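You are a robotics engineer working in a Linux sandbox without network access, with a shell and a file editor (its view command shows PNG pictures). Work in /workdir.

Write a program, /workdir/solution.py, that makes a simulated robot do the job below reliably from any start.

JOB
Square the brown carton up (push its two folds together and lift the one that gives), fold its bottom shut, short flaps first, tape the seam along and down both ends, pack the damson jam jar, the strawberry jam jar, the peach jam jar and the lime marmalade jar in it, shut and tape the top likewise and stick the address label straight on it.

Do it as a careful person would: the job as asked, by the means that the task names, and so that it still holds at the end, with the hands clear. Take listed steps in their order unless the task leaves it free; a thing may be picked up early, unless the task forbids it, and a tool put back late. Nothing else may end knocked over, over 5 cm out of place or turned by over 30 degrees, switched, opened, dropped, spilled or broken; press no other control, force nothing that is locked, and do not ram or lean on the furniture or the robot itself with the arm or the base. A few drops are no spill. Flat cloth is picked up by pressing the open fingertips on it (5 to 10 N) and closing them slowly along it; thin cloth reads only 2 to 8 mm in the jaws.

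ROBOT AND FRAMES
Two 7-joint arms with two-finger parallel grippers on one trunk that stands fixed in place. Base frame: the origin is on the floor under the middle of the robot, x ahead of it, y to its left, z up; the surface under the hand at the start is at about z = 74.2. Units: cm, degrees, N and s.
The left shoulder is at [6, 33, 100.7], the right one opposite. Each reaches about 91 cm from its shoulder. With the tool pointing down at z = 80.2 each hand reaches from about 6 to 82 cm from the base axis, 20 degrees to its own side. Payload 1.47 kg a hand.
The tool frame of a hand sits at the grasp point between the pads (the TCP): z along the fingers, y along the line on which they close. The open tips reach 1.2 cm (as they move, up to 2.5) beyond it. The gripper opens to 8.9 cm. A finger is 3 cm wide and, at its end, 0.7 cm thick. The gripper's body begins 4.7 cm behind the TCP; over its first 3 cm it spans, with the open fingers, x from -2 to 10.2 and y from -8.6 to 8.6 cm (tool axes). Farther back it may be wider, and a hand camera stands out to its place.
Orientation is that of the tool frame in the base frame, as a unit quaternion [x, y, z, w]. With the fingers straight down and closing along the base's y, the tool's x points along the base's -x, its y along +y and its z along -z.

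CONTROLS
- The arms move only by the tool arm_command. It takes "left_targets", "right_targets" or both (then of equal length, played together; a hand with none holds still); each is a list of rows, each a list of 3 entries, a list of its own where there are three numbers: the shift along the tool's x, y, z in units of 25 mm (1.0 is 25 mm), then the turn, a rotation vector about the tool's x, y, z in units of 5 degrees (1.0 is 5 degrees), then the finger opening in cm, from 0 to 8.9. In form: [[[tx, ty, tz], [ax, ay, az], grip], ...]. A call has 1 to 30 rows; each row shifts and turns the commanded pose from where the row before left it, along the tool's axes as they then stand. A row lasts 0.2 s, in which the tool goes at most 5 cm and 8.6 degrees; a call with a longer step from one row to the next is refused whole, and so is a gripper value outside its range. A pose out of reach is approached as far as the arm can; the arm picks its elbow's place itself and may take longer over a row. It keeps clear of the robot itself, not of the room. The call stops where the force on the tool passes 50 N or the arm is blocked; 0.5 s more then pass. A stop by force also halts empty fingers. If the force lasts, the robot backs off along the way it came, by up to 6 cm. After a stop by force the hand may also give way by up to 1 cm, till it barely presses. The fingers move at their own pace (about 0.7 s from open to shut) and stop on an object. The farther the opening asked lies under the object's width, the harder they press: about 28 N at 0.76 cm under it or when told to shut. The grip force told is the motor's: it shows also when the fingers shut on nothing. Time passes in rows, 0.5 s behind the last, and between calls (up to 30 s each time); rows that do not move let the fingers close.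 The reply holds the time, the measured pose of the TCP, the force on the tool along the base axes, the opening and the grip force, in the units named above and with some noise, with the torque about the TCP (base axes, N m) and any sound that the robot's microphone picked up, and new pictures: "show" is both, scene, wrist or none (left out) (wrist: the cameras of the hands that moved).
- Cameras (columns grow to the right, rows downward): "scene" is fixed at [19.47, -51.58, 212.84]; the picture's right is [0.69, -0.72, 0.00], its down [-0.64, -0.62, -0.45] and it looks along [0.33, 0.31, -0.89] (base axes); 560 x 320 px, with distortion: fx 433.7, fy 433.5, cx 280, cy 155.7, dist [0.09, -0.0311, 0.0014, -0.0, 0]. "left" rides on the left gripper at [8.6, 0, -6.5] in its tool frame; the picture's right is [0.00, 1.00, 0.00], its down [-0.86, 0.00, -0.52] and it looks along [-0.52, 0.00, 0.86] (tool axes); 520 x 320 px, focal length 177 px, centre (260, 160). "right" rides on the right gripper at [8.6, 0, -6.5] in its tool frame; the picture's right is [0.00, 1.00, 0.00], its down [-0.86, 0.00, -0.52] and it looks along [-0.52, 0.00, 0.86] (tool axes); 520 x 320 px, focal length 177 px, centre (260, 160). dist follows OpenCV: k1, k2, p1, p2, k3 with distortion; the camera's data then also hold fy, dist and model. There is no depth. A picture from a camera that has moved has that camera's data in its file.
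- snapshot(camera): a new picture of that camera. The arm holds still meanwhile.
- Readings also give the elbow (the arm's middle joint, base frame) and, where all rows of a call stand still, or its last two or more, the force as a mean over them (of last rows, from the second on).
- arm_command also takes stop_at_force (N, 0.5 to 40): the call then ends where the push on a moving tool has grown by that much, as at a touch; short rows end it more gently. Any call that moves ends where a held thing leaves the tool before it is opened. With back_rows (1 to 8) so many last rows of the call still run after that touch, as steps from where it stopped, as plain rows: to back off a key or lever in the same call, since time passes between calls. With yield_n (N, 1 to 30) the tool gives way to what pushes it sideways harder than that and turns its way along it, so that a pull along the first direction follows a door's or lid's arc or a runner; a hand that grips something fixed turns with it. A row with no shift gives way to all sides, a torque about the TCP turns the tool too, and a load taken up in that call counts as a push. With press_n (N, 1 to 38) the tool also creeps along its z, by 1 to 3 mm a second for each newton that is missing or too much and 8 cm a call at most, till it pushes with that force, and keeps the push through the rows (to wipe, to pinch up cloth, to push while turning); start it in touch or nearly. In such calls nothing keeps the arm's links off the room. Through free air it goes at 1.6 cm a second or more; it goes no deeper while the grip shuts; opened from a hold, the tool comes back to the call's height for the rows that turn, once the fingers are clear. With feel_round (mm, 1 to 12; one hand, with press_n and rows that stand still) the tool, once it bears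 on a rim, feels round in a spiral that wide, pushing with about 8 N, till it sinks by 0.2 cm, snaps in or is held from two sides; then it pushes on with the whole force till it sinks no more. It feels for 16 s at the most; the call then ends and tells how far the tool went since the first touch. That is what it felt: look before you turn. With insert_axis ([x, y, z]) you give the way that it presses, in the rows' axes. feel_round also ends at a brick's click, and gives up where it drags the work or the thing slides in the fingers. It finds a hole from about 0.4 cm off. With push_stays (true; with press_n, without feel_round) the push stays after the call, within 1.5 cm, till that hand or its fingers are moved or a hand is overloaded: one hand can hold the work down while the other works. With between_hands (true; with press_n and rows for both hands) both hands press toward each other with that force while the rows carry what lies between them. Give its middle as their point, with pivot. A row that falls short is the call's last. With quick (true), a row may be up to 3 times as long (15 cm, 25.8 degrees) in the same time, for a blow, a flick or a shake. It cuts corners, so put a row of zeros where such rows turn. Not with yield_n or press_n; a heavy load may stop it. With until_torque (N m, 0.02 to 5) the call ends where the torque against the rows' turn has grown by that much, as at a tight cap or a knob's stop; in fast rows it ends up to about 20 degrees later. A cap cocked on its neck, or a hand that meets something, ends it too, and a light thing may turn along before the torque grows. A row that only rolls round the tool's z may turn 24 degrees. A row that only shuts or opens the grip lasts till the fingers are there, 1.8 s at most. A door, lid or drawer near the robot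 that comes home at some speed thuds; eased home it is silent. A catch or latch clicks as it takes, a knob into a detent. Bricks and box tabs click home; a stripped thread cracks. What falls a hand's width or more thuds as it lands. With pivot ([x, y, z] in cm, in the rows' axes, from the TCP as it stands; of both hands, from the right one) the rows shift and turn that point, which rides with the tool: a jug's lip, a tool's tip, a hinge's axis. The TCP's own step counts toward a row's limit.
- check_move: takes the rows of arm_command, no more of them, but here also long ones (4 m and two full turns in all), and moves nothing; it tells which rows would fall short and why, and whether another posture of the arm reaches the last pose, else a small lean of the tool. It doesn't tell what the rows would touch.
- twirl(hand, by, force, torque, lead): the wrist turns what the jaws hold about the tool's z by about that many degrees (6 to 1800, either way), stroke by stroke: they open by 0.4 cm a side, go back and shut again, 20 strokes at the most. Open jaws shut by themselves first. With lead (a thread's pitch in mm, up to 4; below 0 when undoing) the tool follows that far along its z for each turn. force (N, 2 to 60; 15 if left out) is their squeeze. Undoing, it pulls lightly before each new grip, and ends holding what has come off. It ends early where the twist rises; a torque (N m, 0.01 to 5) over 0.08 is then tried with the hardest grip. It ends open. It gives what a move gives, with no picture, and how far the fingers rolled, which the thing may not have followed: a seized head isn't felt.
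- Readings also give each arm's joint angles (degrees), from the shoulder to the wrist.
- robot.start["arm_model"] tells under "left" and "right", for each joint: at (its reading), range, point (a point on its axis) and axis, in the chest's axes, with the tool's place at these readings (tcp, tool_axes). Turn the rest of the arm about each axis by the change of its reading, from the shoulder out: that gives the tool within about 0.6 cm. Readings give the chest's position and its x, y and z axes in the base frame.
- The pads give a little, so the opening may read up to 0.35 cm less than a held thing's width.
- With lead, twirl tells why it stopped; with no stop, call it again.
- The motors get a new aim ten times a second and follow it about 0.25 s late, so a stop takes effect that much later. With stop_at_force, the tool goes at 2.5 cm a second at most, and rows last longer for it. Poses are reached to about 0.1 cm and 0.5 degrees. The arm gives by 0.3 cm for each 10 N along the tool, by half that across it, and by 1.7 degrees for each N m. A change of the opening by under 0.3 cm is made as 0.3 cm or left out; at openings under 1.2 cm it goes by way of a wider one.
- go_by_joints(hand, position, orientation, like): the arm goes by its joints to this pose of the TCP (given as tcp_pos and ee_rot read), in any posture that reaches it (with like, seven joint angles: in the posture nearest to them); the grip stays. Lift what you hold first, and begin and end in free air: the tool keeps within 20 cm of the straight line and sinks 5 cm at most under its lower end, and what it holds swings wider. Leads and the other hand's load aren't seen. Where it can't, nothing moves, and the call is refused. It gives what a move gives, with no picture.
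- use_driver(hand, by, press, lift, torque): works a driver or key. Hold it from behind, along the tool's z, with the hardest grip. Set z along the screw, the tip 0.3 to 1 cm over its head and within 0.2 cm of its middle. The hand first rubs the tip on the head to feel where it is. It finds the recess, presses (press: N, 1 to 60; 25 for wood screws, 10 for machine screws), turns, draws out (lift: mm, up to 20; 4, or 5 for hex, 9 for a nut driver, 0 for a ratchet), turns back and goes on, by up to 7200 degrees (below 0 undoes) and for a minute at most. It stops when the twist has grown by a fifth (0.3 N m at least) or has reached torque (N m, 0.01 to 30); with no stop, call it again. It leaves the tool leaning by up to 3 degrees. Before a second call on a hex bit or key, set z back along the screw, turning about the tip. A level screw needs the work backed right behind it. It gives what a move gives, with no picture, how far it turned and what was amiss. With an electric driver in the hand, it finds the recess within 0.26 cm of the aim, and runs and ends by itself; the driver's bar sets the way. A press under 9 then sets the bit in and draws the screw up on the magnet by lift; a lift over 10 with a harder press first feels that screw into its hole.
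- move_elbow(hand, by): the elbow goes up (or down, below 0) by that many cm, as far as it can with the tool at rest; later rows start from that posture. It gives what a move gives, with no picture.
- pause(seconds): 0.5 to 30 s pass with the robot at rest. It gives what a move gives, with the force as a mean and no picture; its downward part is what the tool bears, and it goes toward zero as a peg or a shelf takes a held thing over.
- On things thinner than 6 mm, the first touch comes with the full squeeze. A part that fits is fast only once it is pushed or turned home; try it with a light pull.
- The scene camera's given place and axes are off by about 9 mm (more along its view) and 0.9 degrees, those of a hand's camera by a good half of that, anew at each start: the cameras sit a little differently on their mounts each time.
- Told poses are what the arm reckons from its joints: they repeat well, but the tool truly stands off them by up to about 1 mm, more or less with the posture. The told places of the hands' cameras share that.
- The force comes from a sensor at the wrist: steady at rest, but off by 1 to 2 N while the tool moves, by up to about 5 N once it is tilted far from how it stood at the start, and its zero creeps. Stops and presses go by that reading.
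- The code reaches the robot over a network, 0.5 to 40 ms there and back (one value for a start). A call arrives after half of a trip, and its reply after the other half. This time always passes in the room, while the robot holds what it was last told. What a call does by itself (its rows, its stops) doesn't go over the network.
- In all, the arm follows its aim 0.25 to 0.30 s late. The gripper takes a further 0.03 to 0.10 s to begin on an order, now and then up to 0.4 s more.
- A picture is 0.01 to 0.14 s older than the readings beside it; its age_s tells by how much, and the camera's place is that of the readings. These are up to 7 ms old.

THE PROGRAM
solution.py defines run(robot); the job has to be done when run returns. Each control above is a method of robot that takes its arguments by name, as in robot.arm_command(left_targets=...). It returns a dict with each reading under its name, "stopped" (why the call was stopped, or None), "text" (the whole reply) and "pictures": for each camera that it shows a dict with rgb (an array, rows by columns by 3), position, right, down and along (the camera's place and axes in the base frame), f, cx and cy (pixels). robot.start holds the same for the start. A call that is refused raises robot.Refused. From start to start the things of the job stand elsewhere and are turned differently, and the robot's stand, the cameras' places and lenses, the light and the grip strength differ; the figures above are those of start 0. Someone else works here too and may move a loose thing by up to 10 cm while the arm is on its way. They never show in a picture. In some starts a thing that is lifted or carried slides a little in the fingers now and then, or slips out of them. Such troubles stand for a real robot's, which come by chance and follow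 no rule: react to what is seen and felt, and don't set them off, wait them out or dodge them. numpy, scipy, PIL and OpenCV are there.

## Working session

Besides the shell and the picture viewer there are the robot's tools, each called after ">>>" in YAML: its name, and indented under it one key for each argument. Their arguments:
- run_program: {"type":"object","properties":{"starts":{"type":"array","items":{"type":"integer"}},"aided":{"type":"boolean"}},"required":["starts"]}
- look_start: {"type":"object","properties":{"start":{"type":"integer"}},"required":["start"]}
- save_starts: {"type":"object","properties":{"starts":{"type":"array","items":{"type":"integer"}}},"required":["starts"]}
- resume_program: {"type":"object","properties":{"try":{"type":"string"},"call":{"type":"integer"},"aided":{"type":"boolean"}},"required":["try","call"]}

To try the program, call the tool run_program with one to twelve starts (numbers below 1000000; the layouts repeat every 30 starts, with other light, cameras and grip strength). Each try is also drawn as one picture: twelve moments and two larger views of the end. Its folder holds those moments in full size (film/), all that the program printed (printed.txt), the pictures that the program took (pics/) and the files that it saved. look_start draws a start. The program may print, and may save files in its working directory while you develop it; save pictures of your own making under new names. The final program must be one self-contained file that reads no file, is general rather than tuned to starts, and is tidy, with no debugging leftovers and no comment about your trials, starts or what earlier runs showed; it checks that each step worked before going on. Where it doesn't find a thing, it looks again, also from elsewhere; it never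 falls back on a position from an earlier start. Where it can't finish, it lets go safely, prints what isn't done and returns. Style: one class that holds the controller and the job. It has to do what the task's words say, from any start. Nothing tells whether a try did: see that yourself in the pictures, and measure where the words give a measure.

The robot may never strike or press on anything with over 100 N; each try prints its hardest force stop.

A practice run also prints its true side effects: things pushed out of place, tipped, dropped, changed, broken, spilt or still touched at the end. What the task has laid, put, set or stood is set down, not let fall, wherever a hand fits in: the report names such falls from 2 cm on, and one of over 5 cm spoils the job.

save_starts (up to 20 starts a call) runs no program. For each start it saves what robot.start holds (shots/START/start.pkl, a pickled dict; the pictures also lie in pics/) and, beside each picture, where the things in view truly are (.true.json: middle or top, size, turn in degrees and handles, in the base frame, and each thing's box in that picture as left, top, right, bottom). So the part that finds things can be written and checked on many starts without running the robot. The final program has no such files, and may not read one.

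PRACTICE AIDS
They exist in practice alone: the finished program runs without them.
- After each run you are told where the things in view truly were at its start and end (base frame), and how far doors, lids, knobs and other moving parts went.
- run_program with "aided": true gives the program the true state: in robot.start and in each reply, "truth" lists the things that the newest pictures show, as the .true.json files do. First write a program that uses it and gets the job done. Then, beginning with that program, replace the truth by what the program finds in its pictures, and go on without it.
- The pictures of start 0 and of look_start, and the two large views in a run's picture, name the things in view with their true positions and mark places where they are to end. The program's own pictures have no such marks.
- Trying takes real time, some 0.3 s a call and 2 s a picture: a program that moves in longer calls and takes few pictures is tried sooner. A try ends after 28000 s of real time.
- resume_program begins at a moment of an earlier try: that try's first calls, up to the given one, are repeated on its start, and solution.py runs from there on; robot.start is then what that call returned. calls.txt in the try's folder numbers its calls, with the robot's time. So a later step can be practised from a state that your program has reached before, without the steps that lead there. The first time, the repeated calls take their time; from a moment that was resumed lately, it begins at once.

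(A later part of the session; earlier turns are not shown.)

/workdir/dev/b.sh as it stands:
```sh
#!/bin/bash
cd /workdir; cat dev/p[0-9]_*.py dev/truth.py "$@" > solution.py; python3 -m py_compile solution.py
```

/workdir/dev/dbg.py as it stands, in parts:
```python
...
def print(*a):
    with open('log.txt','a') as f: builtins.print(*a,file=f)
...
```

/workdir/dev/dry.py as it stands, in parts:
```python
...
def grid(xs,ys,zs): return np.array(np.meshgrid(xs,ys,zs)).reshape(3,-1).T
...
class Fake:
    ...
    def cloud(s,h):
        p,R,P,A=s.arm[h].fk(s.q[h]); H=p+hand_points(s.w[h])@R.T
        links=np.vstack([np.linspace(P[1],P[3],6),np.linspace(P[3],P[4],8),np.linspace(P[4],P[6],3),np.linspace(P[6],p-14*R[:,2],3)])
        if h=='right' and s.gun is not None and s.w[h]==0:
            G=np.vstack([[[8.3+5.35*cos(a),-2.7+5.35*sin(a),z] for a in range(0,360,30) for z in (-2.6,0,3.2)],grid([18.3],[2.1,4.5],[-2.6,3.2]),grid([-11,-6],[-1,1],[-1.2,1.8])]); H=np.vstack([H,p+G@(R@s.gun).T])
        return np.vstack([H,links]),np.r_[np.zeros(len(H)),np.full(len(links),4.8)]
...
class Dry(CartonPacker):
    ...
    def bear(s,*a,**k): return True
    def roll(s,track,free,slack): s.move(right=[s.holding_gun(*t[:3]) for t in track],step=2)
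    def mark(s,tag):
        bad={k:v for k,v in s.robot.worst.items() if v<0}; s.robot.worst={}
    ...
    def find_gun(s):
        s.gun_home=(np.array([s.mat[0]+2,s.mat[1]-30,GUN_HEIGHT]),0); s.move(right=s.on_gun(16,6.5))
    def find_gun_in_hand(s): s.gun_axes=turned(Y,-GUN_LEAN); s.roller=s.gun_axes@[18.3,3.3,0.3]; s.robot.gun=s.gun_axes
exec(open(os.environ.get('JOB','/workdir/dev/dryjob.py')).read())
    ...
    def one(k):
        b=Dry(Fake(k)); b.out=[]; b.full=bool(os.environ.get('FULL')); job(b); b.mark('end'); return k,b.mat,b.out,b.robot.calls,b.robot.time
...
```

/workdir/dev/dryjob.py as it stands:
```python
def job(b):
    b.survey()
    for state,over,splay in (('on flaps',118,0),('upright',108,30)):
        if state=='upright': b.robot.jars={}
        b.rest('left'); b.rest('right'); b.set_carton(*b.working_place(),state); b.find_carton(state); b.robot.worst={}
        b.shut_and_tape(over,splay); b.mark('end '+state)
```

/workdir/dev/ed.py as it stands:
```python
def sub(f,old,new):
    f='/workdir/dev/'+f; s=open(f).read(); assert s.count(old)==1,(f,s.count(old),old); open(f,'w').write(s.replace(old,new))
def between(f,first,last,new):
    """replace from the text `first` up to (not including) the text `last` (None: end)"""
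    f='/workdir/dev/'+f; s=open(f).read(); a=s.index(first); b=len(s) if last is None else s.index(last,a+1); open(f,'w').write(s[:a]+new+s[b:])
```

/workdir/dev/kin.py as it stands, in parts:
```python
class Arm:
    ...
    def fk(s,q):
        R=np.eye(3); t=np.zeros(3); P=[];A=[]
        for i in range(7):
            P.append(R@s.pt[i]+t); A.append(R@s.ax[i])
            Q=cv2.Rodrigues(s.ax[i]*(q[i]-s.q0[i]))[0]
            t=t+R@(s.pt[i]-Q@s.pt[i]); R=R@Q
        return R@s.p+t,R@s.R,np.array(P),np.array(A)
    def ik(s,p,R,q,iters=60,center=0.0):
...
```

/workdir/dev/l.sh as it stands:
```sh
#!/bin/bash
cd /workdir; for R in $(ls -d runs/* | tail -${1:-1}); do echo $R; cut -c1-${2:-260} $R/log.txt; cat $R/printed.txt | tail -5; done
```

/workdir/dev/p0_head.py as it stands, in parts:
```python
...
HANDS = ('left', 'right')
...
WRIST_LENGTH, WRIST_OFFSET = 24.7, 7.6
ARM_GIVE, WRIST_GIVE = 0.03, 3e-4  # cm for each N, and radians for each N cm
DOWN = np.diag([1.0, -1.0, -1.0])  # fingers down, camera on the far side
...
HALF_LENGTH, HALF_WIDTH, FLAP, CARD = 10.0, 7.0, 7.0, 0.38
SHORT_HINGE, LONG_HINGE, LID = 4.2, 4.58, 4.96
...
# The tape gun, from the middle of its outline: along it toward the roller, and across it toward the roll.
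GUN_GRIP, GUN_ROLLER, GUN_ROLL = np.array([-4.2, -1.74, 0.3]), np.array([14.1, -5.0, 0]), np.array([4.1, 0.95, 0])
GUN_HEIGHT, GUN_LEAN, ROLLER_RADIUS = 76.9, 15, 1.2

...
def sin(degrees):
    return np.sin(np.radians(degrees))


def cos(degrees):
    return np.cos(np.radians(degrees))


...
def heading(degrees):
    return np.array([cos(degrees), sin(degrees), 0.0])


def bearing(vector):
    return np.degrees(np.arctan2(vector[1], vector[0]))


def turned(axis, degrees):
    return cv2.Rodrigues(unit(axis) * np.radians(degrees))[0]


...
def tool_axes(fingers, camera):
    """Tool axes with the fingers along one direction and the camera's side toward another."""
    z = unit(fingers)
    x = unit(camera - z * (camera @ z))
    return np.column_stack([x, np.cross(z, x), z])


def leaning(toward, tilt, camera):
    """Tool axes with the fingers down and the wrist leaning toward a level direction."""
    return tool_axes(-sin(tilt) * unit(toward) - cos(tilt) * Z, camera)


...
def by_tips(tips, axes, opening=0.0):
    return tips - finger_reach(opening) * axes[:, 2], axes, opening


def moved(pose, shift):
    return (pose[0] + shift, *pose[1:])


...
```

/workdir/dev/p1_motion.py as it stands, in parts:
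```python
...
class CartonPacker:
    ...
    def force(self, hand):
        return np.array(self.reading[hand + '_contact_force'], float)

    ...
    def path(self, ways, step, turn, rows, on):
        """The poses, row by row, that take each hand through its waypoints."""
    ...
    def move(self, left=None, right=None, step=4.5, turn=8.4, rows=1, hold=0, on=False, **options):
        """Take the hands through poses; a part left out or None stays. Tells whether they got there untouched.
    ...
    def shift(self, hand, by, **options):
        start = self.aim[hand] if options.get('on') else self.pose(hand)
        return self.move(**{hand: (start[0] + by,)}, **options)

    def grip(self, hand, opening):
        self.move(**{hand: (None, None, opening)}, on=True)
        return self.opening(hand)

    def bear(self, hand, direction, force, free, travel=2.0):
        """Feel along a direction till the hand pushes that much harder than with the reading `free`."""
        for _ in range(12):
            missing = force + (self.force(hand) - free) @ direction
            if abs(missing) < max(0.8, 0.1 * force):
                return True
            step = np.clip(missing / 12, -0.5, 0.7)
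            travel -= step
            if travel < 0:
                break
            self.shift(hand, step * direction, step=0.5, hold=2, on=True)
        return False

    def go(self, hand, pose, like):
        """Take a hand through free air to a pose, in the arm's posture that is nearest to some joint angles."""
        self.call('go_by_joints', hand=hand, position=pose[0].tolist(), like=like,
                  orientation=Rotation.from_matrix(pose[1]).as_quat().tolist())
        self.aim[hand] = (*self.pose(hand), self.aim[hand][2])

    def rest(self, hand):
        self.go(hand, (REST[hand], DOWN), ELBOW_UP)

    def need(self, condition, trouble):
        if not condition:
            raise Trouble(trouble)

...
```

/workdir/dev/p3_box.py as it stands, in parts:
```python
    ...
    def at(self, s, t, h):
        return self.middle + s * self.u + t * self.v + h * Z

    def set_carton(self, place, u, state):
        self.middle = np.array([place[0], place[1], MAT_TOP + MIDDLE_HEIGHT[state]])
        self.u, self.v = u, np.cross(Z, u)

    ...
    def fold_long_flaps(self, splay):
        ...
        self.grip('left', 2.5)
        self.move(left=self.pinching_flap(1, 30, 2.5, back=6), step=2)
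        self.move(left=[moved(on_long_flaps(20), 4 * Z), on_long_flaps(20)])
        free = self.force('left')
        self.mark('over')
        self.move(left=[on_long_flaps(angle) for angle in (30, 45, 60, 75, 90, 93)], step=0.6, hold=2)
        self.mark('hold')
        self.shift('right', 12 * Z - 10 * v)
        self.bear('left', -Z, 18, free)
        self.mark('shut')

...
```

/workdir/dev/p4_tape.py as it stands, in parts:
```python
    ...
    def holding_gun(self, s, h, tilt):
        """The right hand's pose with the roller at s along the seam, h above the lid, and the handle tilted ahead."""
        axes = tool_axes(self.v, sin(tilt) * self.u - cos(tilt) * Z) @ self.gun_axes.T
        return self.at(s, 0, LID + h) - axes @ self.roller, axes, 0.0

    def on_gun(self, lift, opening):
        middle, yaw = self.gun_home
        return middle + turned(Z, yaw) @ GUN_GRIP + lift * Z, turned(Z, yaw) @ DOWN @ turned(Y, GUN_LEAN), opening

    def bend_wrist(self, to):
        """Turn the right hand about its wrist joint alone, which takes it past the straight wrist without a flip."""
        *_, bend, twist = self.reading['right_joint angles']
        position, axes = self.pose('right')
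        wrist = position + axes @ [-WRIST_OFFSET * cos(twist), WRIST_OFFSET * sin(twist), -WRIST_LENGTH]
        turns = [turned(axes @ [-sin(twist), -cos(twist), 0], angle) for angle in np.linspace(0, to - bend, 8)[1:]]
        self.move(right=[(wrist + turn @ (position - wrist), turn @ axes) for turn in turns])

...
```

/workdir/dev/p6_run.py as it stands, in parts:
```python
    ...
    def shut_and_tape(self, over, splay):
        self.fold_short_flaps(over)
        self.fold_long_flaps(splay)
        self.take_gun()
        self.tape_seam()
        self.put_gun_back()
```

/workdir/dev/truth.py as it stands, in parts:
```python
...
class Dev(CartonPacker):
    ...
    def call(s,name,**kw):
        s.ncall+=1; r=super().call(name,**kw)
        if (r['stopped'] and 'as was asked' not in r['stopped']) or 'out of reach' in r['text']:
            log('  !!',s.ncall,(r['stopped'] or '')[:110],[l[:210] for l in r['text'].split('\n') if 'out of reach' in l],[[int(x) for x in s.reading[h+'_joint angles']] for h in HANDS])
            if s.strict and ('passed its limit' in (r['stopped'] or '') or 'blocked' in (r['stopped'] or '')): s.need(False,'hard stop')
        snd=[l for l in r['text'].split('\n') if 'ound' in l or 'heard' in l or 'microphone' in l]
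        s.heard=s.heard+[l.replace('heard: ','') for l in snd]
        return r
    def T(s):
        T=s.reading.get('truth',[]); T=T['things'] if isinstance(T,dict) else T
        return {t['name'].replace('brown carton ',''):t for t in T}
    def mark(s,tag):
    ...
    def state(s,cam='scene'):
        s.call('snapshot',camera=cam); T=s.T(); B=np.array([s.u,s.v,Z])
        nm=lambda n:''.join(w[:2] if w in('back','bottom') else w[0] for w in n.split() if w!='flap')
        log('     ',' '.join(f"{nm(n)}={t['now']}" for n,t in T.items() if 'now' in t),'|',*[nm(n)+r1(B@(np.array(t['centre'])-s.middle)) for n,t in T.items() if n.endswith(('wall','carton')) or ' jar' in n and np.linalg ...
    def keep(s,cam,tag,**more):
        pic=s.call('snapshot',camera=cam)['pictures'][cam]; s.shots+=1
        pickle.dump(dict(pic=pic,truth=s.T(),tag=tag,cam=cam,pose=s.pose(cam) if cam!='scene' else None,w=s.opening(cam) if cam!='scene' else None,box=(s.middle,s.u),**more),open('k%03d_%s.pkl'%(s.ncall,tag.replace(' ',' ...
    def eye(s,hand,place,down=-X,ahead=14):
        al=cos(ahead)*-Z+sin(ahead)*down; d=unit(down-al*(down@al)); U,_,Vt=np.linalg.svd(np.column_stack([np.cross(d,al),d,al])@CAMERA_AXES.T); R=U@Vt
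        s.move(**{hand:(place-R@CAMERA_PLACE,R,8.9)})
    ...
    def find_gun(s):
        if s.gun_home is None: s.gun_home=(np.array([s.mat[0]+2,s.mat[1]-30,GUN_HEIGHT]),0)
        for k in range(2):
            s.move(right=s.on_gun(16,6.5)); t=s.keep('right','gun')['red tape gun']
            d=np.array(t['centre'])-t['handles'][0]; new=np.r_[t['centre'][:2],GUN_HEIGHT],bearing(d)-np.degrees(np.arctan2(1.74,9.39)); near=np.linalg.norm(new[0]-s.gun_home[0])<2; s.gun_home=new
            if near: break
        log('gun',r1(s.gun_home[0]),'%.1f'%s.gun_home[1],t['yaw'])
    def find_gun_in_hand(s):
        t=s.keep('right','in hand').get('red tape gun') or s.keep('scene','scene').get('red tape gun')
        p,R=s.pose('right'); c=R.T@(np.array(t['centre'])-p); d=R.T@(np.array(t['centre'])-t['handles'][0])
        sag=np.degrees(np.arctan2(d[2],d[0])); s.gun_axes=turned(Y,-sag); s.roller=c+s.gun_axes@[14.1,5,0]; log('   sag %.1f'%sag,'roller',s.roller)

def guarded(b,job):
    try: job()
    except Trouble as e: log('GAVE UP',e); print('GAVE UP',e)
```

```bash
cd /workdir; dev/l.sh 1 200
```

```text
runs/042_start0
1 elbow out L[-21.4,-0.0,18.9] F[0.2,0.2,0.1] w0.0 [-89,20,132,131,-13,22,-4] R[-3.5,-4.8,23.6] F[0.3,-0.1,-0.4] w8.8 [0,-13,13,112,-1,63,14]
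2 short ready L[-13.4,0.0,8.9] F[0.1,0.0,0.1] w0.0 [-81,-16,124,119,60,19,-57] R[13.4,0.5,8.9] F[0.4,-0.3,0.2] w0.0 [-7,24,9,85,0,66,54]
3 short over L[-5.7,0.0,4.5] F[1.5,0.9,5.4] w0.0 [-95,-35,134,101,74,25,-62] R[5.5,0.5,3.4] F[-0.3,-1.1,4.2] w0.0 [-3,18,10,103,-1,54,61]
6 short released L[-14.4,5.8,17.1] F[0.2,0.7,0.2] w0.0 [-77,-10,111,113,44,30,-49] R[6.6,0.4,13.8] F[0.5,-0.5,0.0] w0.0 [-3,15,10,89,0,70,60]
8 shorts held L[-13.2,7.2,13.0] F[0.4,0.1,0.4] w4.0 [-91,-14,125,118,109,23,-110] R[0.0,-2.4,4.3] F[-0.1,-0.9,3.4] w7.6 [7,12,3,109,0,58,155]
10 pinched L[-7.0,7.2,9.5] F[0.6,0.2,0.2] w0.4 [-97,-30,129,107,116,30,-107] R[0.0,-2.4,4.2] F[0.1,-0.6,2.6] w7.6 [7,12,3,109,0,58,155]
11 far flap L[-7.0,2.9,7.6] F[0.2,0.5,2.7] w0.4 [-65,-75,100,107,159,18,-145] R[0.0,-2.4,4.2] F[0.1,-0.3,2.2] w7.6 [7,12,3,109,0,57,155]
13 near ready L[-7.0,2.9,7.6] F[1.1,0.7,3.1] w0.4 [-65,-75,100,107,159,18,-145] R[-1.9,-10.7,9.2] F[0.6,-0.0,-0.1] w0.0 [6,-21,-3,145,20,37,133]
14 near flap L[-7.2,3.4,7.6] F[0.0,4.3,2.3] w0.4 [-65,-75,100,107,159,17,-145] R[-1.9,-2.5,6.7] F[1.8,-4.8,4.8] w0.0 [8,-5,1,134,21,29,137]
15 near held L[-7.1,3.2,7.6] F[0.7,3.6,2.6] w0.4 [-65,-75,100,107,159,17,-144] R[4.5,-2.1,5.7] F[-0.4,-3.1,7.7] w0.0 [6,2,-3,127,25,31,127]
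19 over L[-4.9,0.1,10.8] F[0.4,0.6,0.2] w8.9 [-88,-36,125,100,90,26,-73] R[4.5,-2.0,5.6] F[0.2,-1.3,6.3] w0.0 [6,2,-3,127,26,31,127]
20 hold L[-4.9,-0.1,6.3] F[1.2,0.3,6.6] w3.6 [-88,-38,127,102,101,24,-83] R[4.5,-2.1,5.4] F[0.9,-0.5,4.0] w0.0 [6,2,-3,127,26,31,127]
23 shut L[-5.0,-0.1,6.0] F[-3.1,-1.0,18.0] w3.7 [-89,-38,127,102,103,25,-85] R[4.4,-12.2,17.3] F[0.3,-0.2,-0.1] w0.0 [0,-20,-7,130,17,52,129]
      lbo=90.0 lw=88.4 fbo=90.3 babo=90.3 baw=91.6 rbo=90.0 lt=0.0 ft=-0.1 bat=2.0 | bc[0.4,-7.1,0.0] lw[-9.8,-0.2,0.0] baw[0.3,7.3,0.0] -52.0
gun [63.4,-48.3,76.9] 4.7 5.0
30 gun gripped L[-4.9,-0.1,6.0] F[-2.6,-0.7,17.8] w3.7 [-89,-38,127,102,103,25,-85] R[23.7,-15.9,-11.0] F[0.9,0.4,1.0] w2.2 [-14,27,-3,120,22,19,-42]
   sag 23.2 roller [17.06  3.18  7.4 ]
33 gun level L[-4.9,-0.1,6.0] F[-3.3,-1.1,18.1] w3.7 [-89,-38,127,102,103,25,-85] R[38.5,-13.5,11.8] F[0.7,0.8,-5.0] w2.2 [-16,22,-1,119,19,-25,-40] roller[46.9,-3.5,19.3]
37 roll 11.6 -5.5 3 0 f=2.8[0.53 0.  ] at [12.1,-5.3] aim [11.7,-5.4] F[3.8,0.5,-3.8] LF[-3.0,-0.7,18.0]
38 roll 11.6 -5.5 3 0 f=3.9[0.39 0.  ] at [12.0,-5.3] aim [11.4,-5.4] F[4.9,0.6,-3.6] LF[-3.0,-0.8,18.1]
39 roll 11.6 -5.5 3 0 f=4.0[0.27 0.  ] at [12.0,-5.3] aim [11.3,-5.4] F[5.0,0.6,-4.0] LF[-3.2,-0.8,18.1]
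40 roll 11.6 -4.0 3 0 f=4.3[0.19 0.  ] at [11.9,-3.9] aim [11.1,-3.9] F[5.3,0.5,-4.4] LF[-3.2,-0.7,18.2] rip
41 roll 11.6 -2.2 3 0 f=5.0[0.18 0.  ] at [11.8,-2.1] aim [11.1,-2.1] F[5.9,0.5,-4.4] LF[-3.2,-0.8,18.1]
42 roll 11.6 -0.5 3 0 f=4.6[0.13 0.  ] at [11.8,-0.3] aim [11.1,-0.4] F[5.5,0.7,-3.6] LF[-3.2,-0.8,18.2] rip
43 roll 11.4 0.2 6 22 f=4.5[ 0.07 -0.02] at [11.2,0.4] aim [10.9,0.1] F[4.1,0.5,-0.1] LF[-2.8,-0.6,18.0] rip
44 roll 11.0 0.7 10 45 f=4.5[-0.01 -0.11] at [10.8,0.8] aim [10.5,0.6] F[3.9,0.9,-0.9] LF[-2.7,-0.7,18.0]
45 roll 10.5 1.1 14 68 f=7.6[-0.   -0.08] at [9.9,1.1] aim [10.0,0.8] F[1.8,1.0,3.5] LF[-2.5,-0.6,17.8]
46 roll 9.8 1.2 18 90 f=5.0[-0.   -0.21] at [9.5,1.1] aim [9.7,0.9] F[1.0,0.6,0.7] LF[-2.5,-0.5,18.0]
47 roll 8.5 1.2 18 90 f=7.9[-0.   -0.25] at [8.4,1.1] aim [8.4,0.8] F[2.2,0.9,3.6] LF[-2.1,-0.5,17.7] rip
48 roll 6.5 1.2 18 90 f=7.0[-0.   -0.34] at [6.4,1.1] aim [6.4,0.7] F[1.9,0.5,2.7] LF[-1.9,-0.5,17.7] rip
49 roll 4.5 1.2 18 90 f=8.2[-0.   -0.37] at [4.5,1.1] aim [4.4,0.6] F[1.9,0.7,3.9] LF[-2.3,-0.6,17.8] rip
50 roll 2.5 1.2 18 90 f=8.5[-0.   -0.39] at [2.5,1.1] aim [2.4,0.6] F[2.3,0.9,4.2] LF[-2.4,-0.5,17.7] rip
50 half way L[-4.9,-0.0,6.0] F[-2.4,-0.5,17.7] w3.7 [-89,-38,127,102,103,25,-85] R[-0.0,2.1,23.8] F[2.3,0.9,4.2] w2.2 [-101,33,124,142,39,-15,96] roller[2.5,-0.1,1.1]
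53 anchored L[-6.1,6.4,5.5] F[-10.7,-2.7,26.3] w0.0 [-115,-39,134,97,101,60,-8] R[-0.2,2.2,23.8] F[1.3,1.5,3.2] w2.2 [-101,34,124,142,38,-15,96] roller[2.2,0.1,1.0]
54 roll 0.5 1.2 22 90 f=8.2[-0.   -0.38] at [0.3,1.0] aim [0.3,0.6] F[1.5,0.7,3.9] LF[-9.2,-1.3,25.7] rip, rip
55 roll -1.5 1.2 29 90 f=7.9[-0.   -0.39] at [-1.8,1.0] aim [-1.8,0.5] F[0.9,0.6,3.6] LF[-8.4,-0.7,25.5] rip
56 roll -3.5 1.2 35 90 f=8.9[-0.   -0.34] at [-3.7,1.0] aim [-3.8,0.5] F[1.9,0.4,4.6] LF[-7.8,-0.6,25.4] rip
57 roll -5.5 1.2 42 90 f=7.1[-0.   -0.39] at [-5.7,1.0] aim [-5.9,0.4] F[2.0,0.6,2.8] LF[-7.8,-0.5,25.4] rip
58 roll -7.5 1.2 48 90 f=7.5[-0.   -0.43] at [-7.7,0.9] aim [-7.9,0.3] F[1.9,0.8,3.2] LF[-7.3,-0.3,25.2] rip
59 roll -9.0 1.2 50 90 f=8.2[-0.   -0.41] at [-9.3,0.9] aim [-9.4,0.2] F[1.9,1.0,3.9] LF[-7.0,-0.3,25.3] rip
60 roll -9.8 1.2 52 90 f=0.4[-0.   -0.91] at [-10.4,0.4] aim [-10.2,0.2] F[1.9,1.1,-3.9] LF[-6.5,-0.3,25.1]
61 roll -9.8 1.2 52 90 f=3.2[-0.   -1.29] at [-10.7,0.1] aim [-10.2,-0.3] F[-1.9,0.4,-1.1] LF[-6.2,-0.1,25.2]
62 roll -9.8 1.2 52 90 f=0.5[-0.   -1.79] at [-10.9,-0.6] aim [-10.2,-0.7] F[-2.4,0.8,-3.8] LF[-6.0,0.0,25.2] rip
63 roll -9.8 1.2 52 90 f=0.2[-0.   -2.29] at [-10.9,-1.0] aim [-10.2,-1.2] F[-1.9,1.0,-4.1] LF[-5.8,-0.0,25.1]
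64 roll -9.8 1.2 52 90 f=0.1[-0.   -2.79] at [-10.8,-1.5] aim [-10.2,-1.7] F[-1.8,1.1,-4.2] LF[-5.7,0.0,25.0]
65 roll -9.8 1.2 52 90 f=0.2[-0.   -3.29] at [-10.9,-2.1] aim [-10.2,-2.2] F[-1.9,1.0,-4.1] LF[-5.4,-0.0,25.1]
GAVE UP the roller does not bear on the carton
GAVE UP the roller does not bear on the carton
```

```bash
cd /workdir; python3 - <<'E'
exec(open('dev/ed.py').read())
between('p1_motion.py','    def bear(','    def go(','''    def bear(self, hand, push, free, travel=2.0):
        """Feel ahead till the hand pushes with a force and nothing sideways, by the reading `free` of no touch."""
        start, size = self.aim[hand][0], np.linalg.norm(push)
        for _ in range(14):
            felt, fingers = free - self.force(hand), self.aim[hand][1][:, 2]
            missing = push - felt
            if np.linalg.norm(missing) < max(1.0, 0.15 * size):
                return True
            if np.linalg.norm(self.pose(hand)[0] - start) > travel:
                break
            step = 0.06 * missing - 0.035 * fingers * (fingers @ missing)
            if felt @ push < size:
                step = 0.4 * push / size
            self.shift(hand, step / max(1, np.linalg.norm(step) / 0.7), step=0.5, hold=1, on=True)
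        return felt @ push > 0.6 * size ** 2

''')
sub('p3_box.py',"self.bear('left', -Z, 18, free)","self.bear('left', -18 * Z, free)")
sub('p0_head.py','76.9, 15, 1.2','76.9, 42, 1.2')
sub('p0_head.py','np.array([-4.2, -1.74, 0.3])','np.array([-5.2, -1.74, 0.25])')
sub('p0_head.py','0.03, 3e-4','0.05, 2.8e-4')
between('p4_tape.py','    def bend_wrist(',None,'''    def over_gun(self):
        """The gun hanging nose down above its place."""
        return self.on_gun(22, 0)[0] - 4 * X, leaning(-X, 10, X), 0.0

    def take_gun(self):
        self.rest('right')
        self.find_gun()
        self.move(right=self.on_gun(5, 6.5))
        self.move(right=self.on_gun(0, 6.5), step=1.5)
        self.mark('at gun')
        self.grip('right', 0)
        self.mark('gun gripped')
        self.held = 'tape gun'
        self.move(right=[self.on_gun(5, 0), self.over_gun()])
        self.find_gun_in_hand()
        self.mark('gun level')

    def put_gun_back(self):
        self.move(right=[self.over_gun(), self.on_gun(7, 0), self.on_gun(2.5, 0)])
        self.held = None
        self.move(right=self.on_gun(0, 0), step=0.7, hold=2)
        self.mark('gun down')
        self.grip('right', 6.5)
        self.move(right=[self.on_gun(7, 6.5), self.over_gun()[:2]])

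    def roller_place(self):
        position, axes = self.pose('right')
        place = position + axes @ self.roller - self.at(0, 0, LID)
        return np.array([place @ self.u, place[2]])

    def roll_to(self, place, tilt, side, force, free):
        """Roll the gun to a place (s, h), pressed on card that faces at the angle `side` from u.

        Gives the card's push on the roller, along u and upward.
        """
        face = cos(side) * self.u + sin(side) * Z
        pose = self.holding_gun(*place, tilt)
        across = np.cross(self.v, pose[1] @ self.roller)
        give = ARM_GIVE * face + WRIST_GIVE * across * (across @ face)
        self.move(right=moved(pose, -force * give), step=0.5, turn=3, hold=1, on=True)
        push = self.force('right') - free
        self.mark('roll %.1f %.1f %d %d' % (*place, tilt, side) + ' f=%.1f,%.1f' % (push @ self.u, push[2]))
        return np.array([push @ self.u, push[2]])

    def roll_along(self, side, stations, force, free):
        """Roll over a flat face of the carton through stations (s or h, tilt)."""
        face = np.array([cos(side), sin(side)])
        for station, tilt in stations:
            for _ in range(5):
                place = np.where(abs(face) > 0.5, self.roller_place(), station)
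                bears = self.roll_to(place, tilt, side, force, free) @ face > 0.45 * force
                if bears:
                    break
            self.need(bears, 'the roller does not bear on the carton')

    def roll_round(self, first, tilts, force, free):
        """Feel round an edge, from the face at the angle `first` to the next one."""
        side, step = first, 0.4
        for _ in range(25):
            place = self.roller_place() + step * np.array([-sin(side), cos(side)])
            push = self.roll_to(place, np.interp(side - first, [0, 90], tilts), side, force, free)
            if np.linalg.norm(push) < 0.3 * force:
                side, step = min(side + 20, first + 90), 0
                continue
            side, step = np.clip((bearing(push) + 95) % 360 - 90, first, first + 90), 0.4
            if side > first + 80:
                return
        self.need(False, 'the roller did not find the edge of the carton')

    def tape_seam(self):
        """Roll the tape up the right end, along the seam and down the left end, and cut it there."""
        u, v, gun = self.u, self.v, self.holding_gun
        wall = HALF_LENGTH + CARD + ROLLER_RADIUS
        self.move(right=[gun(wall + 8, 7, 25), gun(wall + 3, 4, 3)], turn=6)
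        self.move(right=[gun(wall + 2, -5.5, 3), gun(wall + 1.3, -5.5, 3)], step=2, hold=2)
        free = self.force('right')
        self.roll_along(0, [(h, 3) for h in (-5.5, -5.5, -4, -2.5, -1)], 5, free)
        middle = self.roller_place()[0] - wall
        self.roll_round(0, (3, 18), 6, free)
        self.roll_along(90, [(s, 18) for s in (8.5, 6.5, 4.5, 2.5)], 9, free)
        self.mark('half way')
        axes = tool_axes(0.76 * u - 0.38 * v - 0.53 * Z, v)
        anchor = by_tips(self.at(-6, 6.1, LID + 0.9), axes)
        self.move(left=[(self.pose('left')[0] + 2.5 * Z - 1.5 * u,), moved(anchor, 3 * Z), moved(anchor, 0.4 * Z)], step=3, hold=2)
        self.bear('left', -18 * Z, self.force('left'))
        self.mark('anchored')
        self.roll_along(90, [(middle + s, 26 - 3 * s) for s in (0, -2, -4, -6, -7.5, -8.7)], 8, free)
        self.roll_round(90, (52, 58), 6, free)
        self.roll_along(180, [(h, 58) for h in (-2, -3.5, -5, -6.5)], 5, free)
        self.mark('down near wall')
        self.roll_along(180, [(-6.5, tilt) for tilt in (52, 47, 43, 40, 37)], 5, free)
        self.move(right=[gun(middle - wall - 3, -6.5, 42)], step=1, hold=2, on=True)
        self.mark('cut')
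        self.move(left=[moved(anchor, 4 * Z), moved(anchor, 10 * Z - 9 * u + 8 * v)])
        self.move(right=[gun(-wall - 3, 5, 45), gun(wall + 8, 7, 25)])
        self.rest('left')

''')
sub('dry.py',"    def roll(s,track,free,slack): s.move(right=[s.holding_gun(*t[:3]) for t in track],step=2)\n","""    def roll_along(s,side,st,f,free): s.move(right=[s.holding_gun(*{0:(11.6,a),90:(a,1.2),180:(-11.6,a)}[side],t) for a,t in st],step=2)
    def roll_round(s,first,t,f,free): s.move(right=s.holding_gun(*{0:(10.4,1.2),90:(-11.6,0)}[first],t[1]))
""")
sub('dry.py',"@[18.3,3.3,0.3]","@[19.3,3.3,0.3]")
sub('dry.py',"[8.3+5.35*cos(a)","[9.3+5.35*cos(a)"); sub('dry.py',"grid([18.3]","grid([19.3]"); sub('dry.py',"grid([-11,-6]","grid([-10,-6]")
sub('dry.py',"GUN_HEIGHT]),0); s.move(right=s.on_gun(16,6.5))","GUN_HEIGHT]),np.random.uniform(-10,10)); s.move(right=s.over_gun())")
sub('truth.py',"s.move(right=s.on_gun(16,6.5)); t=","s.move(right=s.over_gun()[:2]+(6.5,)); t=")
E
export OMP_NUM_THREADS=1; python3 dev/dry.py | cut -c1-150; FULL=1 python3 dev/dry.py 0 | grep -E "anchored|near wall|cut|half|gun" | cut -c1-170
```

```text
gun down | R board | n=19 18:-0.4 22:-0.4 0:-0.4 4:-0.4 5:-0.4
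gun down | R ik | n=28 8:-18.0 11:-17.5 5:-17.0 18:-17.0 2:-16.9
gun down | R J5 | n=27 0:-5.0 1:-5.0 2:-5.0 3:-5.0 4:-5.0
gun down | R J6 | n=12 9:-1.0 15:-1.0 20:-0.9 28:-0.9 19:-0.8
gun down | R J7 | n=17 8:-2.0 9:-2.0 11:-2.0 13:-2.0 15:-2.0
end upright | R ik | n=8 15:-15.1 20:-12.6 9:-10.2 28:-7.9 19:-6.2
end upright | R J6 | n=8 9:-1.0 15:-1.0 28:-1.0 11:-1.0 18:-0.9
end upright | R J7 | n=8 8:-2.0 9:-2.0 11:-2.0 15:-2.0 18:-2.0
short ready | R reach | n=1 19:-0.6
down near wall | R ik | n=1 19:-35.5
down near wall | R J7 | n=1 19:-2.0
down near wall | arms | n=1 19:-3.4
cut | R ik | n=1 19:-35.2
cut | R J2 | n=1 19:-1.0
cut | R J5 | n=1 19:-3.0
cut | R J7 | n=1 19:-2.0
cut | arms | n=1 19:-2.6
gun down | R J1 | n=2 28:-3.2 20:-2.7
end on flaps | R J1 | n=3 28:-3.1 20:-2.6 22:-0.3
end upright | R J1 | n=1 22:-0.3
   at gun {} [[19,29,26,112,2,-8,-18],[20,30,-35,126,132,22,-127]]
   gun gripped {} [[19,29,26,112,2,-8,-18],[25,31,-41,127,131,24,-123]]
   gun level {} [[19,29,26,112,2,-8,-18],[57,-5,-75,117,-3,54,-16]]
   half way {} [[19,29,26,112,2,-8,-18],[20,-15,-7,132,19,13,131]]
   anchored {} [[-13,45,57,101,36,16,13],[20,-15,-7,132,19,13,131]]
   down near wall {} [[-13,45,57,101,36,16,13],[-34,-83,94,141,71,13,133]]
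   cut {} [[-13,45,57,101,36,16,13],[-34,-70,83,141,75,18,126]]
   gun down {} [[4,-23,7,114,3,88,11],[-62,40,47,139,20,-32,-48]]
   at gun {} [[21,37,24,112,1,-16,-19],[12,28,-28,126,129,21,-130]]
   gun gripped {} [[21,37,24,112,1,-16,-19],[17,29,-33,126,128,24,-127]]
   gun level {} [[21,37,24,112,1,-16,-19],[38,-2,-58,116,1,54,-20]]
   half way {} [[21,37,24,112,1,-16,-19],[30,-10,-13,137,34,2,116]]
   anchored {} [[-15,57,60,102,26,9,13],[30,-10,-13,137,34,2,116]]
   down near wall {} [[-15,57,60,102,26,9,13],[-37,-83,105,140,77,6,136]]
   cut {} [[-15,57,60,102,26,9,13],[-48,-40,109,134,100,-17,95]]
   gun down {'R ik': -16.8, 'R J5': -5.0} [[4,-23,7,114,3,88,11],[-73,51,62,136,37,-34,-76]]
```

```bash
cd /workdir; cat > dev/study.py <<'E'
import sys; sys.argv=['x']; __name__='x'; exec(open('/workdir/dev/dry.py').read())
def swivels(A,p,R):
    out=[]
    for seed in ([0,10,0,110,0,60,0],[0,10,0,110,0,-60,0],[0,10,0,110,120,60,-100],[0,10,0,110,-120,60,100]):
        q0,e=A.ik(p,R,np.radians(seed),iters=150)
        if e>3e-3: continue
        for sg in (1,-1):
            q=q0.copy(); n0=None
            for k in range(60):
                pp,RR,P,X_=A.fk(q); n=np.linalg.svd(np.vstack([np.cross(X_,pp-P).T/30,X_.T]))[2][-1]; n*=sg*np.sign(n[2]) if n0 is None else np.sign(n@n0); n0=n
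                q,e=A.ik(p,R,q+0.1*n)
                if e>3e-3: break
                if all(np.abs(q-o).max()>0.6 for o in out): out.append(q)
    return out
def track(b):
    g=b.holding_gun
    return [g(14.6,4,3),g(12,-5.5,3),g(11.6,0,3),g(10.4,1.2,18),g(2.5,1.2,18),g(-8.7,1.2,52),g(-11.6,0,58),g(-11.6,-6.5,58),g(-11.6,-6.5,37),g(-14.6,5,45),g(19,7,25)]
if True:
  for gam in (15,30,45):
    for beta in (40,54,68):
        b=Dry(Fake(0)); b.out=[]; F=b.robot; A=F.arm['right']; b.set_carton([60,-21],heading(-beta),'on flaps'); b.gun_axes=turned(Y,-gam); b.roller=b.gun_axes@[19,3.3,0]; T=track(b); res=[]
        for q0 in swivels(A,*T[0][:2]):
            b.aim['right']=T[0]; path=b.path({'right':T[1:]},3,6,1,True)['right']; q=q0; Q=[]; E=0; el=[]
            for p,R,_ in path: q,e=A.ik(p,R,q,iters=8,center=0.3); Q.append(np.degrees(q)); E=max(E,e); el.append(A.fk(q)[2][3])
            Q=np.array(Q); el=np.array(el); m=min((Q-np.degrees(A.lo)).min(),(np.degrees(A.hi)-Q).min())
            if E<0.02: res.append((min(np.abs(Q[:,5]).min(),m),Q[0].round(),Q[:,5].min(),Q[:,5].max(),el[:,2].min(),el[:,1].max(),m))
        res.sort(key=lambda r:-r[0])
        for r in res[:2]: print(gam,beta,'%.0f'%r[0],r[1].astype(int),'J6 %.0f..%.0f elbow zmin %.0f ymax %.0f margin %.0f'%r[2:])
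E
export OMP_NUM_THREADS=1; time python3 dev/study.py
```

```text
15 40 2 [ 44  54 -93  98 128 103  81] J6 43..103 elbow zmin 104 ymax -9 margin 2
15 40 1 [-74  67  96 101 -16  25 123] J6 -88..25 elbow zmin 112 ymax -33 margin 7
15 54 14 [  56   61 -105  114  133   97   86] J6 24..97 elbow zmin 96 ymax -9 margin 14
15 54 14 [ 60  42 -97 112 119  82  77] J6 24..82 elbow zmin 96 ymax -9 margin 14
15 68 11 [ 83 -42 -79 131   0 -11 134] J6 -55..-11 elbow zmin 118 ymax -11 margin 36
15 68 11 [ 83 -43 -74 129  27 -11 109] J6 -55..-11 elbow zmin 116 ymax -11 margin 36
30 40 17 [  40   67 -107   91  129  111   93] J6 25..111 elbow zmin 102 ymax -8 margin 17
30 40 17 [  42   61 -102   90  122  106   89] J6 25..106 elbow zmin 102 ymax -8 margin 17
30 54 27 [-48  69 117  64 110 -63 -14] J6 -63..-27 elbow zmin 113 ymax -14 margin 31
30 54 27 [-51  60 102  62 129 -56 -21] J6 -60..-27 elbow zmin 113 ymax -14 margin 31
30 68 16 [-72  42  97  87 137 -37  -2] J6 -42..-16 elbow zmin 115 ymax -8 margin 30
30 68 16 [-71  47 102  88 127 -40   5] J6 -42..-16 elbow zmin 115 ymax -8 margin 30
45 40 5 [  35   68 -113   78  121  113   99] J6 5..113 elbow zmin 104 ymax -8 margin 17
45 40 5 [  38   62 -105   78  111  107   96] J6 5..107 elbow zmin 105 ymax -8 margin 17
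45 54 19 [  41   78 -123   94  124  115  106] J6 19..115 elbow zmin 102 ymax -7 margin 29
45 54 19 [  45   70 -117   93  115  108  103] J6 19..108 elbow zmin 102 ymax -7 margin 29
45 68 17 [-129  -78   55  106  113  106  111] J6 37..106 elbow zmin 97 ymax -6 margin 17
45 68 17 [-122  -68   61  105  103   95  108] J6 37..95 elbow zmin 97 ymax -6 margin 17
real	0m19.841s
user	0m19.479s
sys	0m0.187s
```

```bash
cd /workdir; python3 - <<'E'
exec(open('dev/ed.py').read())
sub('truth.py',"        s.ncall+=1; r=super().call(name,**kw)\n","""        s.ncall+=1; before={h:(s.reading[h+'_joint angles'],s.aim[h]) for h in HANDS}; r=super().call(name,**kw)
        with open('calls.pkl','ab') as f: pickle.dump(dict(n=s.ncall,name=name,kw=kw,before=before,after={k:v for k,v in r.items() if k not in('pictures','truth')}),f)
""")
E
cat > dev/x2.py <<'E'
def run(robot):
    b=Dev(robot); b.mat=np.array([60.8,-17.7,74.2]); b.set_carton([59,-21.8],heading(-54.2),'on flaps'); u,v=b.u,b.v; b.peek=('shut','cut','anchored')
    def job():
        b.shut_and_tape(118,0); b.rest('right')
        b.eye('left',b.at(-24,0,14),down=-u,ahead=-50); b.keep('left','c'); b.rest('left')
        b.eye('right',b.at(0,0,24),down=-v); b.keep('right','d'); b.state()
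    guarded(b,job)
E
dev/b.sh dev/x2.py
```

```text
(no output)
```

>>> resume_program:
  try: "040_start0"
  call: 52
  aided: true

```text
start 0: the program ran to its end; ended at 238 s after 70 calls; force stops 0; side effects: jp gun is still touched; jam carton back bottom is still touched; picture: runs/043_start0/film.png
truly, at the start (base frame, cm): brown carton middle [60.0, -11.0, 74.4], turned -90.0 degrees; damson jam jar middle [53.1, 16.0, 77.1], turned -117.0 degrees; brown carton inside top [56.0, -11.0, 81.5], turned -90.0 degrees; strawberry jam jar middle [47.0, 5.7, 77.2], turned 133.0 degrees; peach jam jar middle [49.5, 25.4, 77.1], turned 138.0 degrees; lime marmalade jar middle [63.3, 19.9, 77.1], turned 174.0 degrees; address label middle [71.0, 13.0, 81.5], turned -90.0 degrees; brown carton left bottom flap middle [52.3, -8.0, 75.0], turned to 0.0 degrees (shut 90.0, open 0.0); brown carton front bottom flap middle [51.9, -11.0, 74.4], turned to 0.0 degrees (shut 90.0, open 0.0); brown carton back bottom flap middle [51.9, -25.0, 75.3], turned to 0.0 degrees (shut 90.0, open 0.0); brown carton left wall middle [60.0, -8.0, 75.0], turned to 2.0 degrees (shut 90.0, open 0.0); brown carton back wall middle [60.0, -25.0, 75.3], turned to 178.0 degrees (shut 90.0, open 0.0); brown carton left top flap middle [67.7, -8.0, 75.0], turned to 0.0 degrees (shut 90.0, open 0.0); brown carton front top flap middle [68.1, -11.0, 74.4], turned to 0.0 degrees (shut 90.0, open 0.0); brown carton back top flap middle [68.1, -25.0, 75.3], turned to 0.0 degrees (shut 90.0, open 0.0)
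truly, at the end (base frame, cm): brown carton middle [53.3, -25.8, 85.9], turned -51.0 degrees; damson jam jar middle [53.1, 16.0, 77.1], turned -117.0 degrees; brown carton inside top [58.9, -21.3, 89.8], turned -51.0 degrees; strawberry jam jar middle [47.0, 5.7, 77.2], turned 133.0 degrees; peach jam jar middle [49.5, 25.4, 77.1], turned 138.0 degrees; lime marmalade jar middle [63.3, 19.9, 77.1], turned 174.0 degrees; address label middle [71.0, 13.0, 81.5], turned -90.0 degrees; brown carton left bottom flap middle [54.8, -16.3, 90.0], turned to 90.0 degrees (shut 90.0, open 0.0); red tape gun middle [47.0, -5.0, 100.9], turned -54.0 degrees; brown carton back bottom flap middle [61.9, -19.3, 90.4], turned to 90.3 degrees (shut 90.0, open 0.0); brown carton left wall middle [52.6, -13.5, 85.8], turned to 89.0 degrees (shut 90.0, open 0.0); brown carton front bottom flap middle [56.1, -23.6, 90.4], turned to 90.3 degrees (shut 90.0, open 0.0); brown carton right bottom flap middle [63.1, -26.6, 90.0], turned to 90.0 degrees (shut 90.0, open 0.0); brown carton left top flap middle [52.6, -13.5, 78.1], turned to 0.0 degrees (shut 90.0, open 0.0); brown carton front top flap middle [53.2, -25.9, 77.7], turned to -1.0 degrees (shut 90.0, open 0.0); label feeder middle [73.6, 13.0, 77.7], turned -90.0 degrees
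truly, parts that move: brown carton left bottom flap turns from 90 (shut) to 0 (open) degrees: 0 at the start, 0 to 105.6 on the way, 90 at the end; brown carton front bottom flap turns from 90 (shut) to 0 (open) degrees: 0 at the start, 0 to 90.3 on the way, 90.3 at the end; brown carton back bottom flap turns from 90 (shut) to 0 (open) degrees: 0 at the start, -0.2 to 90.3 on the way, 90.3 at the end; brown carton left wall turns from 90 (shut) to 0 (open) degrees: 2 at the start, 2 to 90 on the way, 89 at the end; brown carton back wall turns from 90 (shut) to 0 (open) degrees: 178 at the start, 90 to 178 on the way, 91.1 at the end; brown carton left top flap turns from 90 (shut) to 0 (open) degrees: 0 at the start, 0 to 0 on the way, 0 at the end; brown carton front top flap turns from 90 (shut) to 0 (open) degrees: 0 at the start, -1 to 0.8 on the way, -1 at the end; brown carton back top flap turns from 90 (shut) to 0 (open) degrees: 0 at the start, 0 to 2.1 on the way, 2.1 at the end
GAVE UP a hand could not reach its place
```

```bash
cd /workdir; dev/l.sh 1 200 | sed -n '12,200p'
```

```text
19 over L[-4.9,0.1,10.7] F[0.2,0.3,0.0] w8.9 [-87,-36,124,100,91,26,-73] R[4.5,-2.0,5.7] F[0.2,-0.9,6.5] w0.0 [6,2,-3,127,26,31,126]
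20 hold L[-5.0,-0.2,6.3] F[0.9,-0.5,7.3] w3.6 [-89,-37,127,102,100,25,-83] R[4.5,-2.0,5.5] F[1.7,0.8,3.1] w0.0 [6,2,-3,127,26,31,126]
25 shut L[-5.0,-0.2,6.0] F[-0.6,-0.7,16.6] w3.6 [-89,-38,127,103,102,25,-85] R[4.4,-12.1,17.3] F[0.7,-0.0,0.0] w0.0 [1,-20,-7,130,17,52,129]
      lbo=90.0 fbo=90.3 babo=90.3 lw=88.9 baw=91.1 rbo=90.0 lt=0.0 bat=2.1 rw=88.9 | bc[-0.1,-7.1,0.0] lw[-10.5,-0.4,0.0] baw[-0.6,7.2,0.0] rw[9.8,0.7,0.0] -51.0
gun [63.4,-48.3,76.9] 4.7 5.0
31 at gun L[-5.0,-0.2,6.0] F[-0.7,-0.6,16.7] w3.7 [-89,-38,127,103,102,25,-85] R[23.6,-16.1,-10.2] F[1.1,0.1,-0.5] w6.5 [-21,26,2,122,118,16,-138]
32 gun gripped L[-5.0,-0.2,6.0] F[-0.5,-0.5,16.5] w3.7 [-89,-38,127,103,102,25,-85] R[23.7,-15.9,-10.5] F[1.6,0.3,-0.4] w2.2 [-21,26,2,122,118,16,-138]
   sag 46.7 roller [13.26  3.25 14.28]
34 gun level L[-5.0,-0.2,6.0] F[-0.4,-0.4,16.5] w3.7 [-89,-38,127,103,102,25,-85] R[20.9,-20.1,10.9] F[0.1,0.0,-3.9] w2.2 [-12,1,-8,114,4,55,-23] roller[32.4,-9.8,-3.4]
38 roll 12.8 -5.5 3 0 f=-0.1,-0.1 at [11.9,-5.4] aim [12.0,-5.4] F[0.6,0.2,-4.5] LF[-0.3,-0.3,16.7]
39 roll 11.9 -5.5 3 0 f=2.9,0.6 at [11.4,-5.4] aim [11.1,-5.4] F[3.5,0.3,-3.8] LF[-0.6,-0.3,16.8]
40 roll 11.4 -5.5 3 0 f=3.5,0.5 at [11.2,-5.4] aim [10.6,-5.4] F[4.2,0.3,-3.9] LF[-0.7,-0.4,16.9]
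41 roll 11.2 -4.0 3 0 f=4.3,-0.3 at [11.1,-4.0] aim [10.4,-3.9] F[5.0,0.2,-4.7] LF[-0.9,-0.4,16.9] rip
42 roll 11.1 -2.5 3 0 f=5.3,-0.2 at [11.0,-2.4] aim [10.3,-2.4] F[6.0,0.4,-4.6] LF[-1.0,-0.4,16.8]
43 roll 11.0 -1.0 3 0 f=5.3,0.4 at [11.0,-0.9] aim [10.2,-0.9] F[6.0,0.1,-4.0] LF[-0.5,-0.1,16.4] rip
44 roll 11.0 -0.5 3 0 f=5.7,1.0 at [11.0,-0.3] aim [10.1,-0.4] F[6.4,0.1,-3.4] LF[-1.0,-0.3,16.9]
45 roll 10.9 0.1 5 14 f=2.9,4.1 at [10.4,0.4] aim [10.0,0.0] F[3.6,0.2,-0.3] LF[-0.6,-0.3,16.8] rip
46 roll 10.0 0.6 12 59 f=3.7,2.5 at [10.1,0.6] aim [9.5,0.3] F[4.4,0.6,-1.9] LF[-0.7,-0.3,16.8]
47 roll 9.8 0.9 9 39 f=0.9,6.6 at [9.1,1.0] aim [9.1,0.7] F[1.6,0.3,2.2] LF[-0.5,-0.4,16.8]
48 roll 8.5 1.0 18 90 f=1.0,8.0 at [8.6,1.0] aim [8.4,0.6] F[1.7,-0.2,3.6] LF[-0.4,-0.3,16.7]
49 roll 6.5 1.0 18 90 f=1.2,7.7 at [6.6,1.0] aim [6.4,0.6] F[1.9,0.2,3.3] LF[-0.5,-0.3,16.6] rip
50 roll 4.5 1.0 18 90 f=1.0,7.8 at [4.6,1.0] aim [4.4,0.6] F[1.7,0.6,3.4] LF[-0.5,-0.3,16.6] rip
51 roll 2.5 1.0 18 90 f=1.1,8.4 at [2.6,1.0] aim [2.4,0.6] F[1.8,0.3,4.0] LF[-0.3,-0.2,16.7] rip
51 half way L[-5.0,-0.2,6.0] F[-0.3,-0.2,16.7] w3.7 [-89,-38,127,103,103,25,-85] R[0.0,1.6,23.8] F[1.8,0.3,4.0] w2.2 [-6,-17,17,131,24,20,130] roller[2.6,0.2,1.0]
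57 anchored L[-6.3,6.3,5.5] F[-0.9,-1.1,25.4] w0.0 [-115,-38,135,98,102,60,-8] R[0.0,1.6,23.8] F[1.7,0.6,3.2] w2.2 [-6,-17,17,131,24,20,130] roller[2.5,0.2,1.0]
      babo=90.3 lw=89.0 fbo=90.3 rbo=90.0 lt=0.0 rw=89.0 ft=-0.7 rt=-0.0 | bc[-0.1,-7.1,0.0] lw[-10.5,-0.3,0.0] rw[9.8,0.7,0.0] -51.0
59 roll -0.5 1.0 26 90 f=0.9,7.4 at [-0.6,1.0] aim [-0.8,0.6] F[1.5,0.7,3.0] LF[-0.7,-0.8,25.4] rip, rip
60 roll -2.5 1.0 32 90 f=1.2,7.9 at [-2.6,1.0] aim [-2.9,0.5] F[1.9,0.5,3.5] LF[-0.7,-0.7,25.4] rip
61 roll -4.5 1.0 38 90 f=0.4,8.1 at [-4.6,1.0] aim [-4.9,0.4] F[1.0,0.7,3.7] LF[-0.5,-0.5,25.2] rip
62 roll -6.5 1.0 44 90 f=1.0,7.6 at [-6.6,0.9] aim [-7.0,0.3] F[1.7,0.8,3.2] LF[-0.4,-0.5,25.3] rip
63 roll -8.0 0.9 48 90 f=1.3,8.3 at [-8.0,0.9] aim [-8.5,0.2] F[2.0,0.3,3.9] LF[-0.4,-0.6,25.3] rip
64 roll -9.2 0.9 52 90 f=1.6,8.0 at [-9.2,0.8] aim [-9.7,0.1] F[2.3,0.6,3.6] LF[-0.6,-0.5,25.4] rip
65 roll -9.6 0.8 52 90 f=1.2,7.1 at [-9.6,0.8] aim [-10.0,0.2] F[1.9,0.5,2.7] LF[-0.6,-0.5,25.3]
66 roll -10.0 0.8 52 90 f=1.4,6.8 at [-9.8,0.8] aim [-10.3,0.2] F[2.0,0.8,2.4] LF[-0.7,-0.4,25.5]
67 roll -10.2 0.8 52 90 f=1.4,7.5 at [-10.1,0.8] aim [-10.6,0.2] F[2.1,0.3,3.1] LF[-0.6,-0.3,25.3]
68 roll -10.5 0.8 52 90 f=-2.8,5.1 at [-11.1,0.4] aim [-10.8,0.2] F[-2.1,1.0,0.7] LF[-0.3,-0.3,25.3]
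69 roll -11.5 0.2 54 123 f=-2.2,0.2 at [-11.7,-0.6] aim [-11.4,-0.2] F[-1.5,0.5,-4.2] LF[0.1,-0.2,25.1] rip
  !! 70  ["right hand out of reach, approached as far as the arm can: row 6 (row 6: the arm would meet the robot's body; short by 0.4 cm and 1.0 degrees)"] [[-115, -38, 135, 98, 102, 60, -8], [-29, -6
GAVE UP a hand could not reach its place
GAVE UP a hand could not reach its place
```

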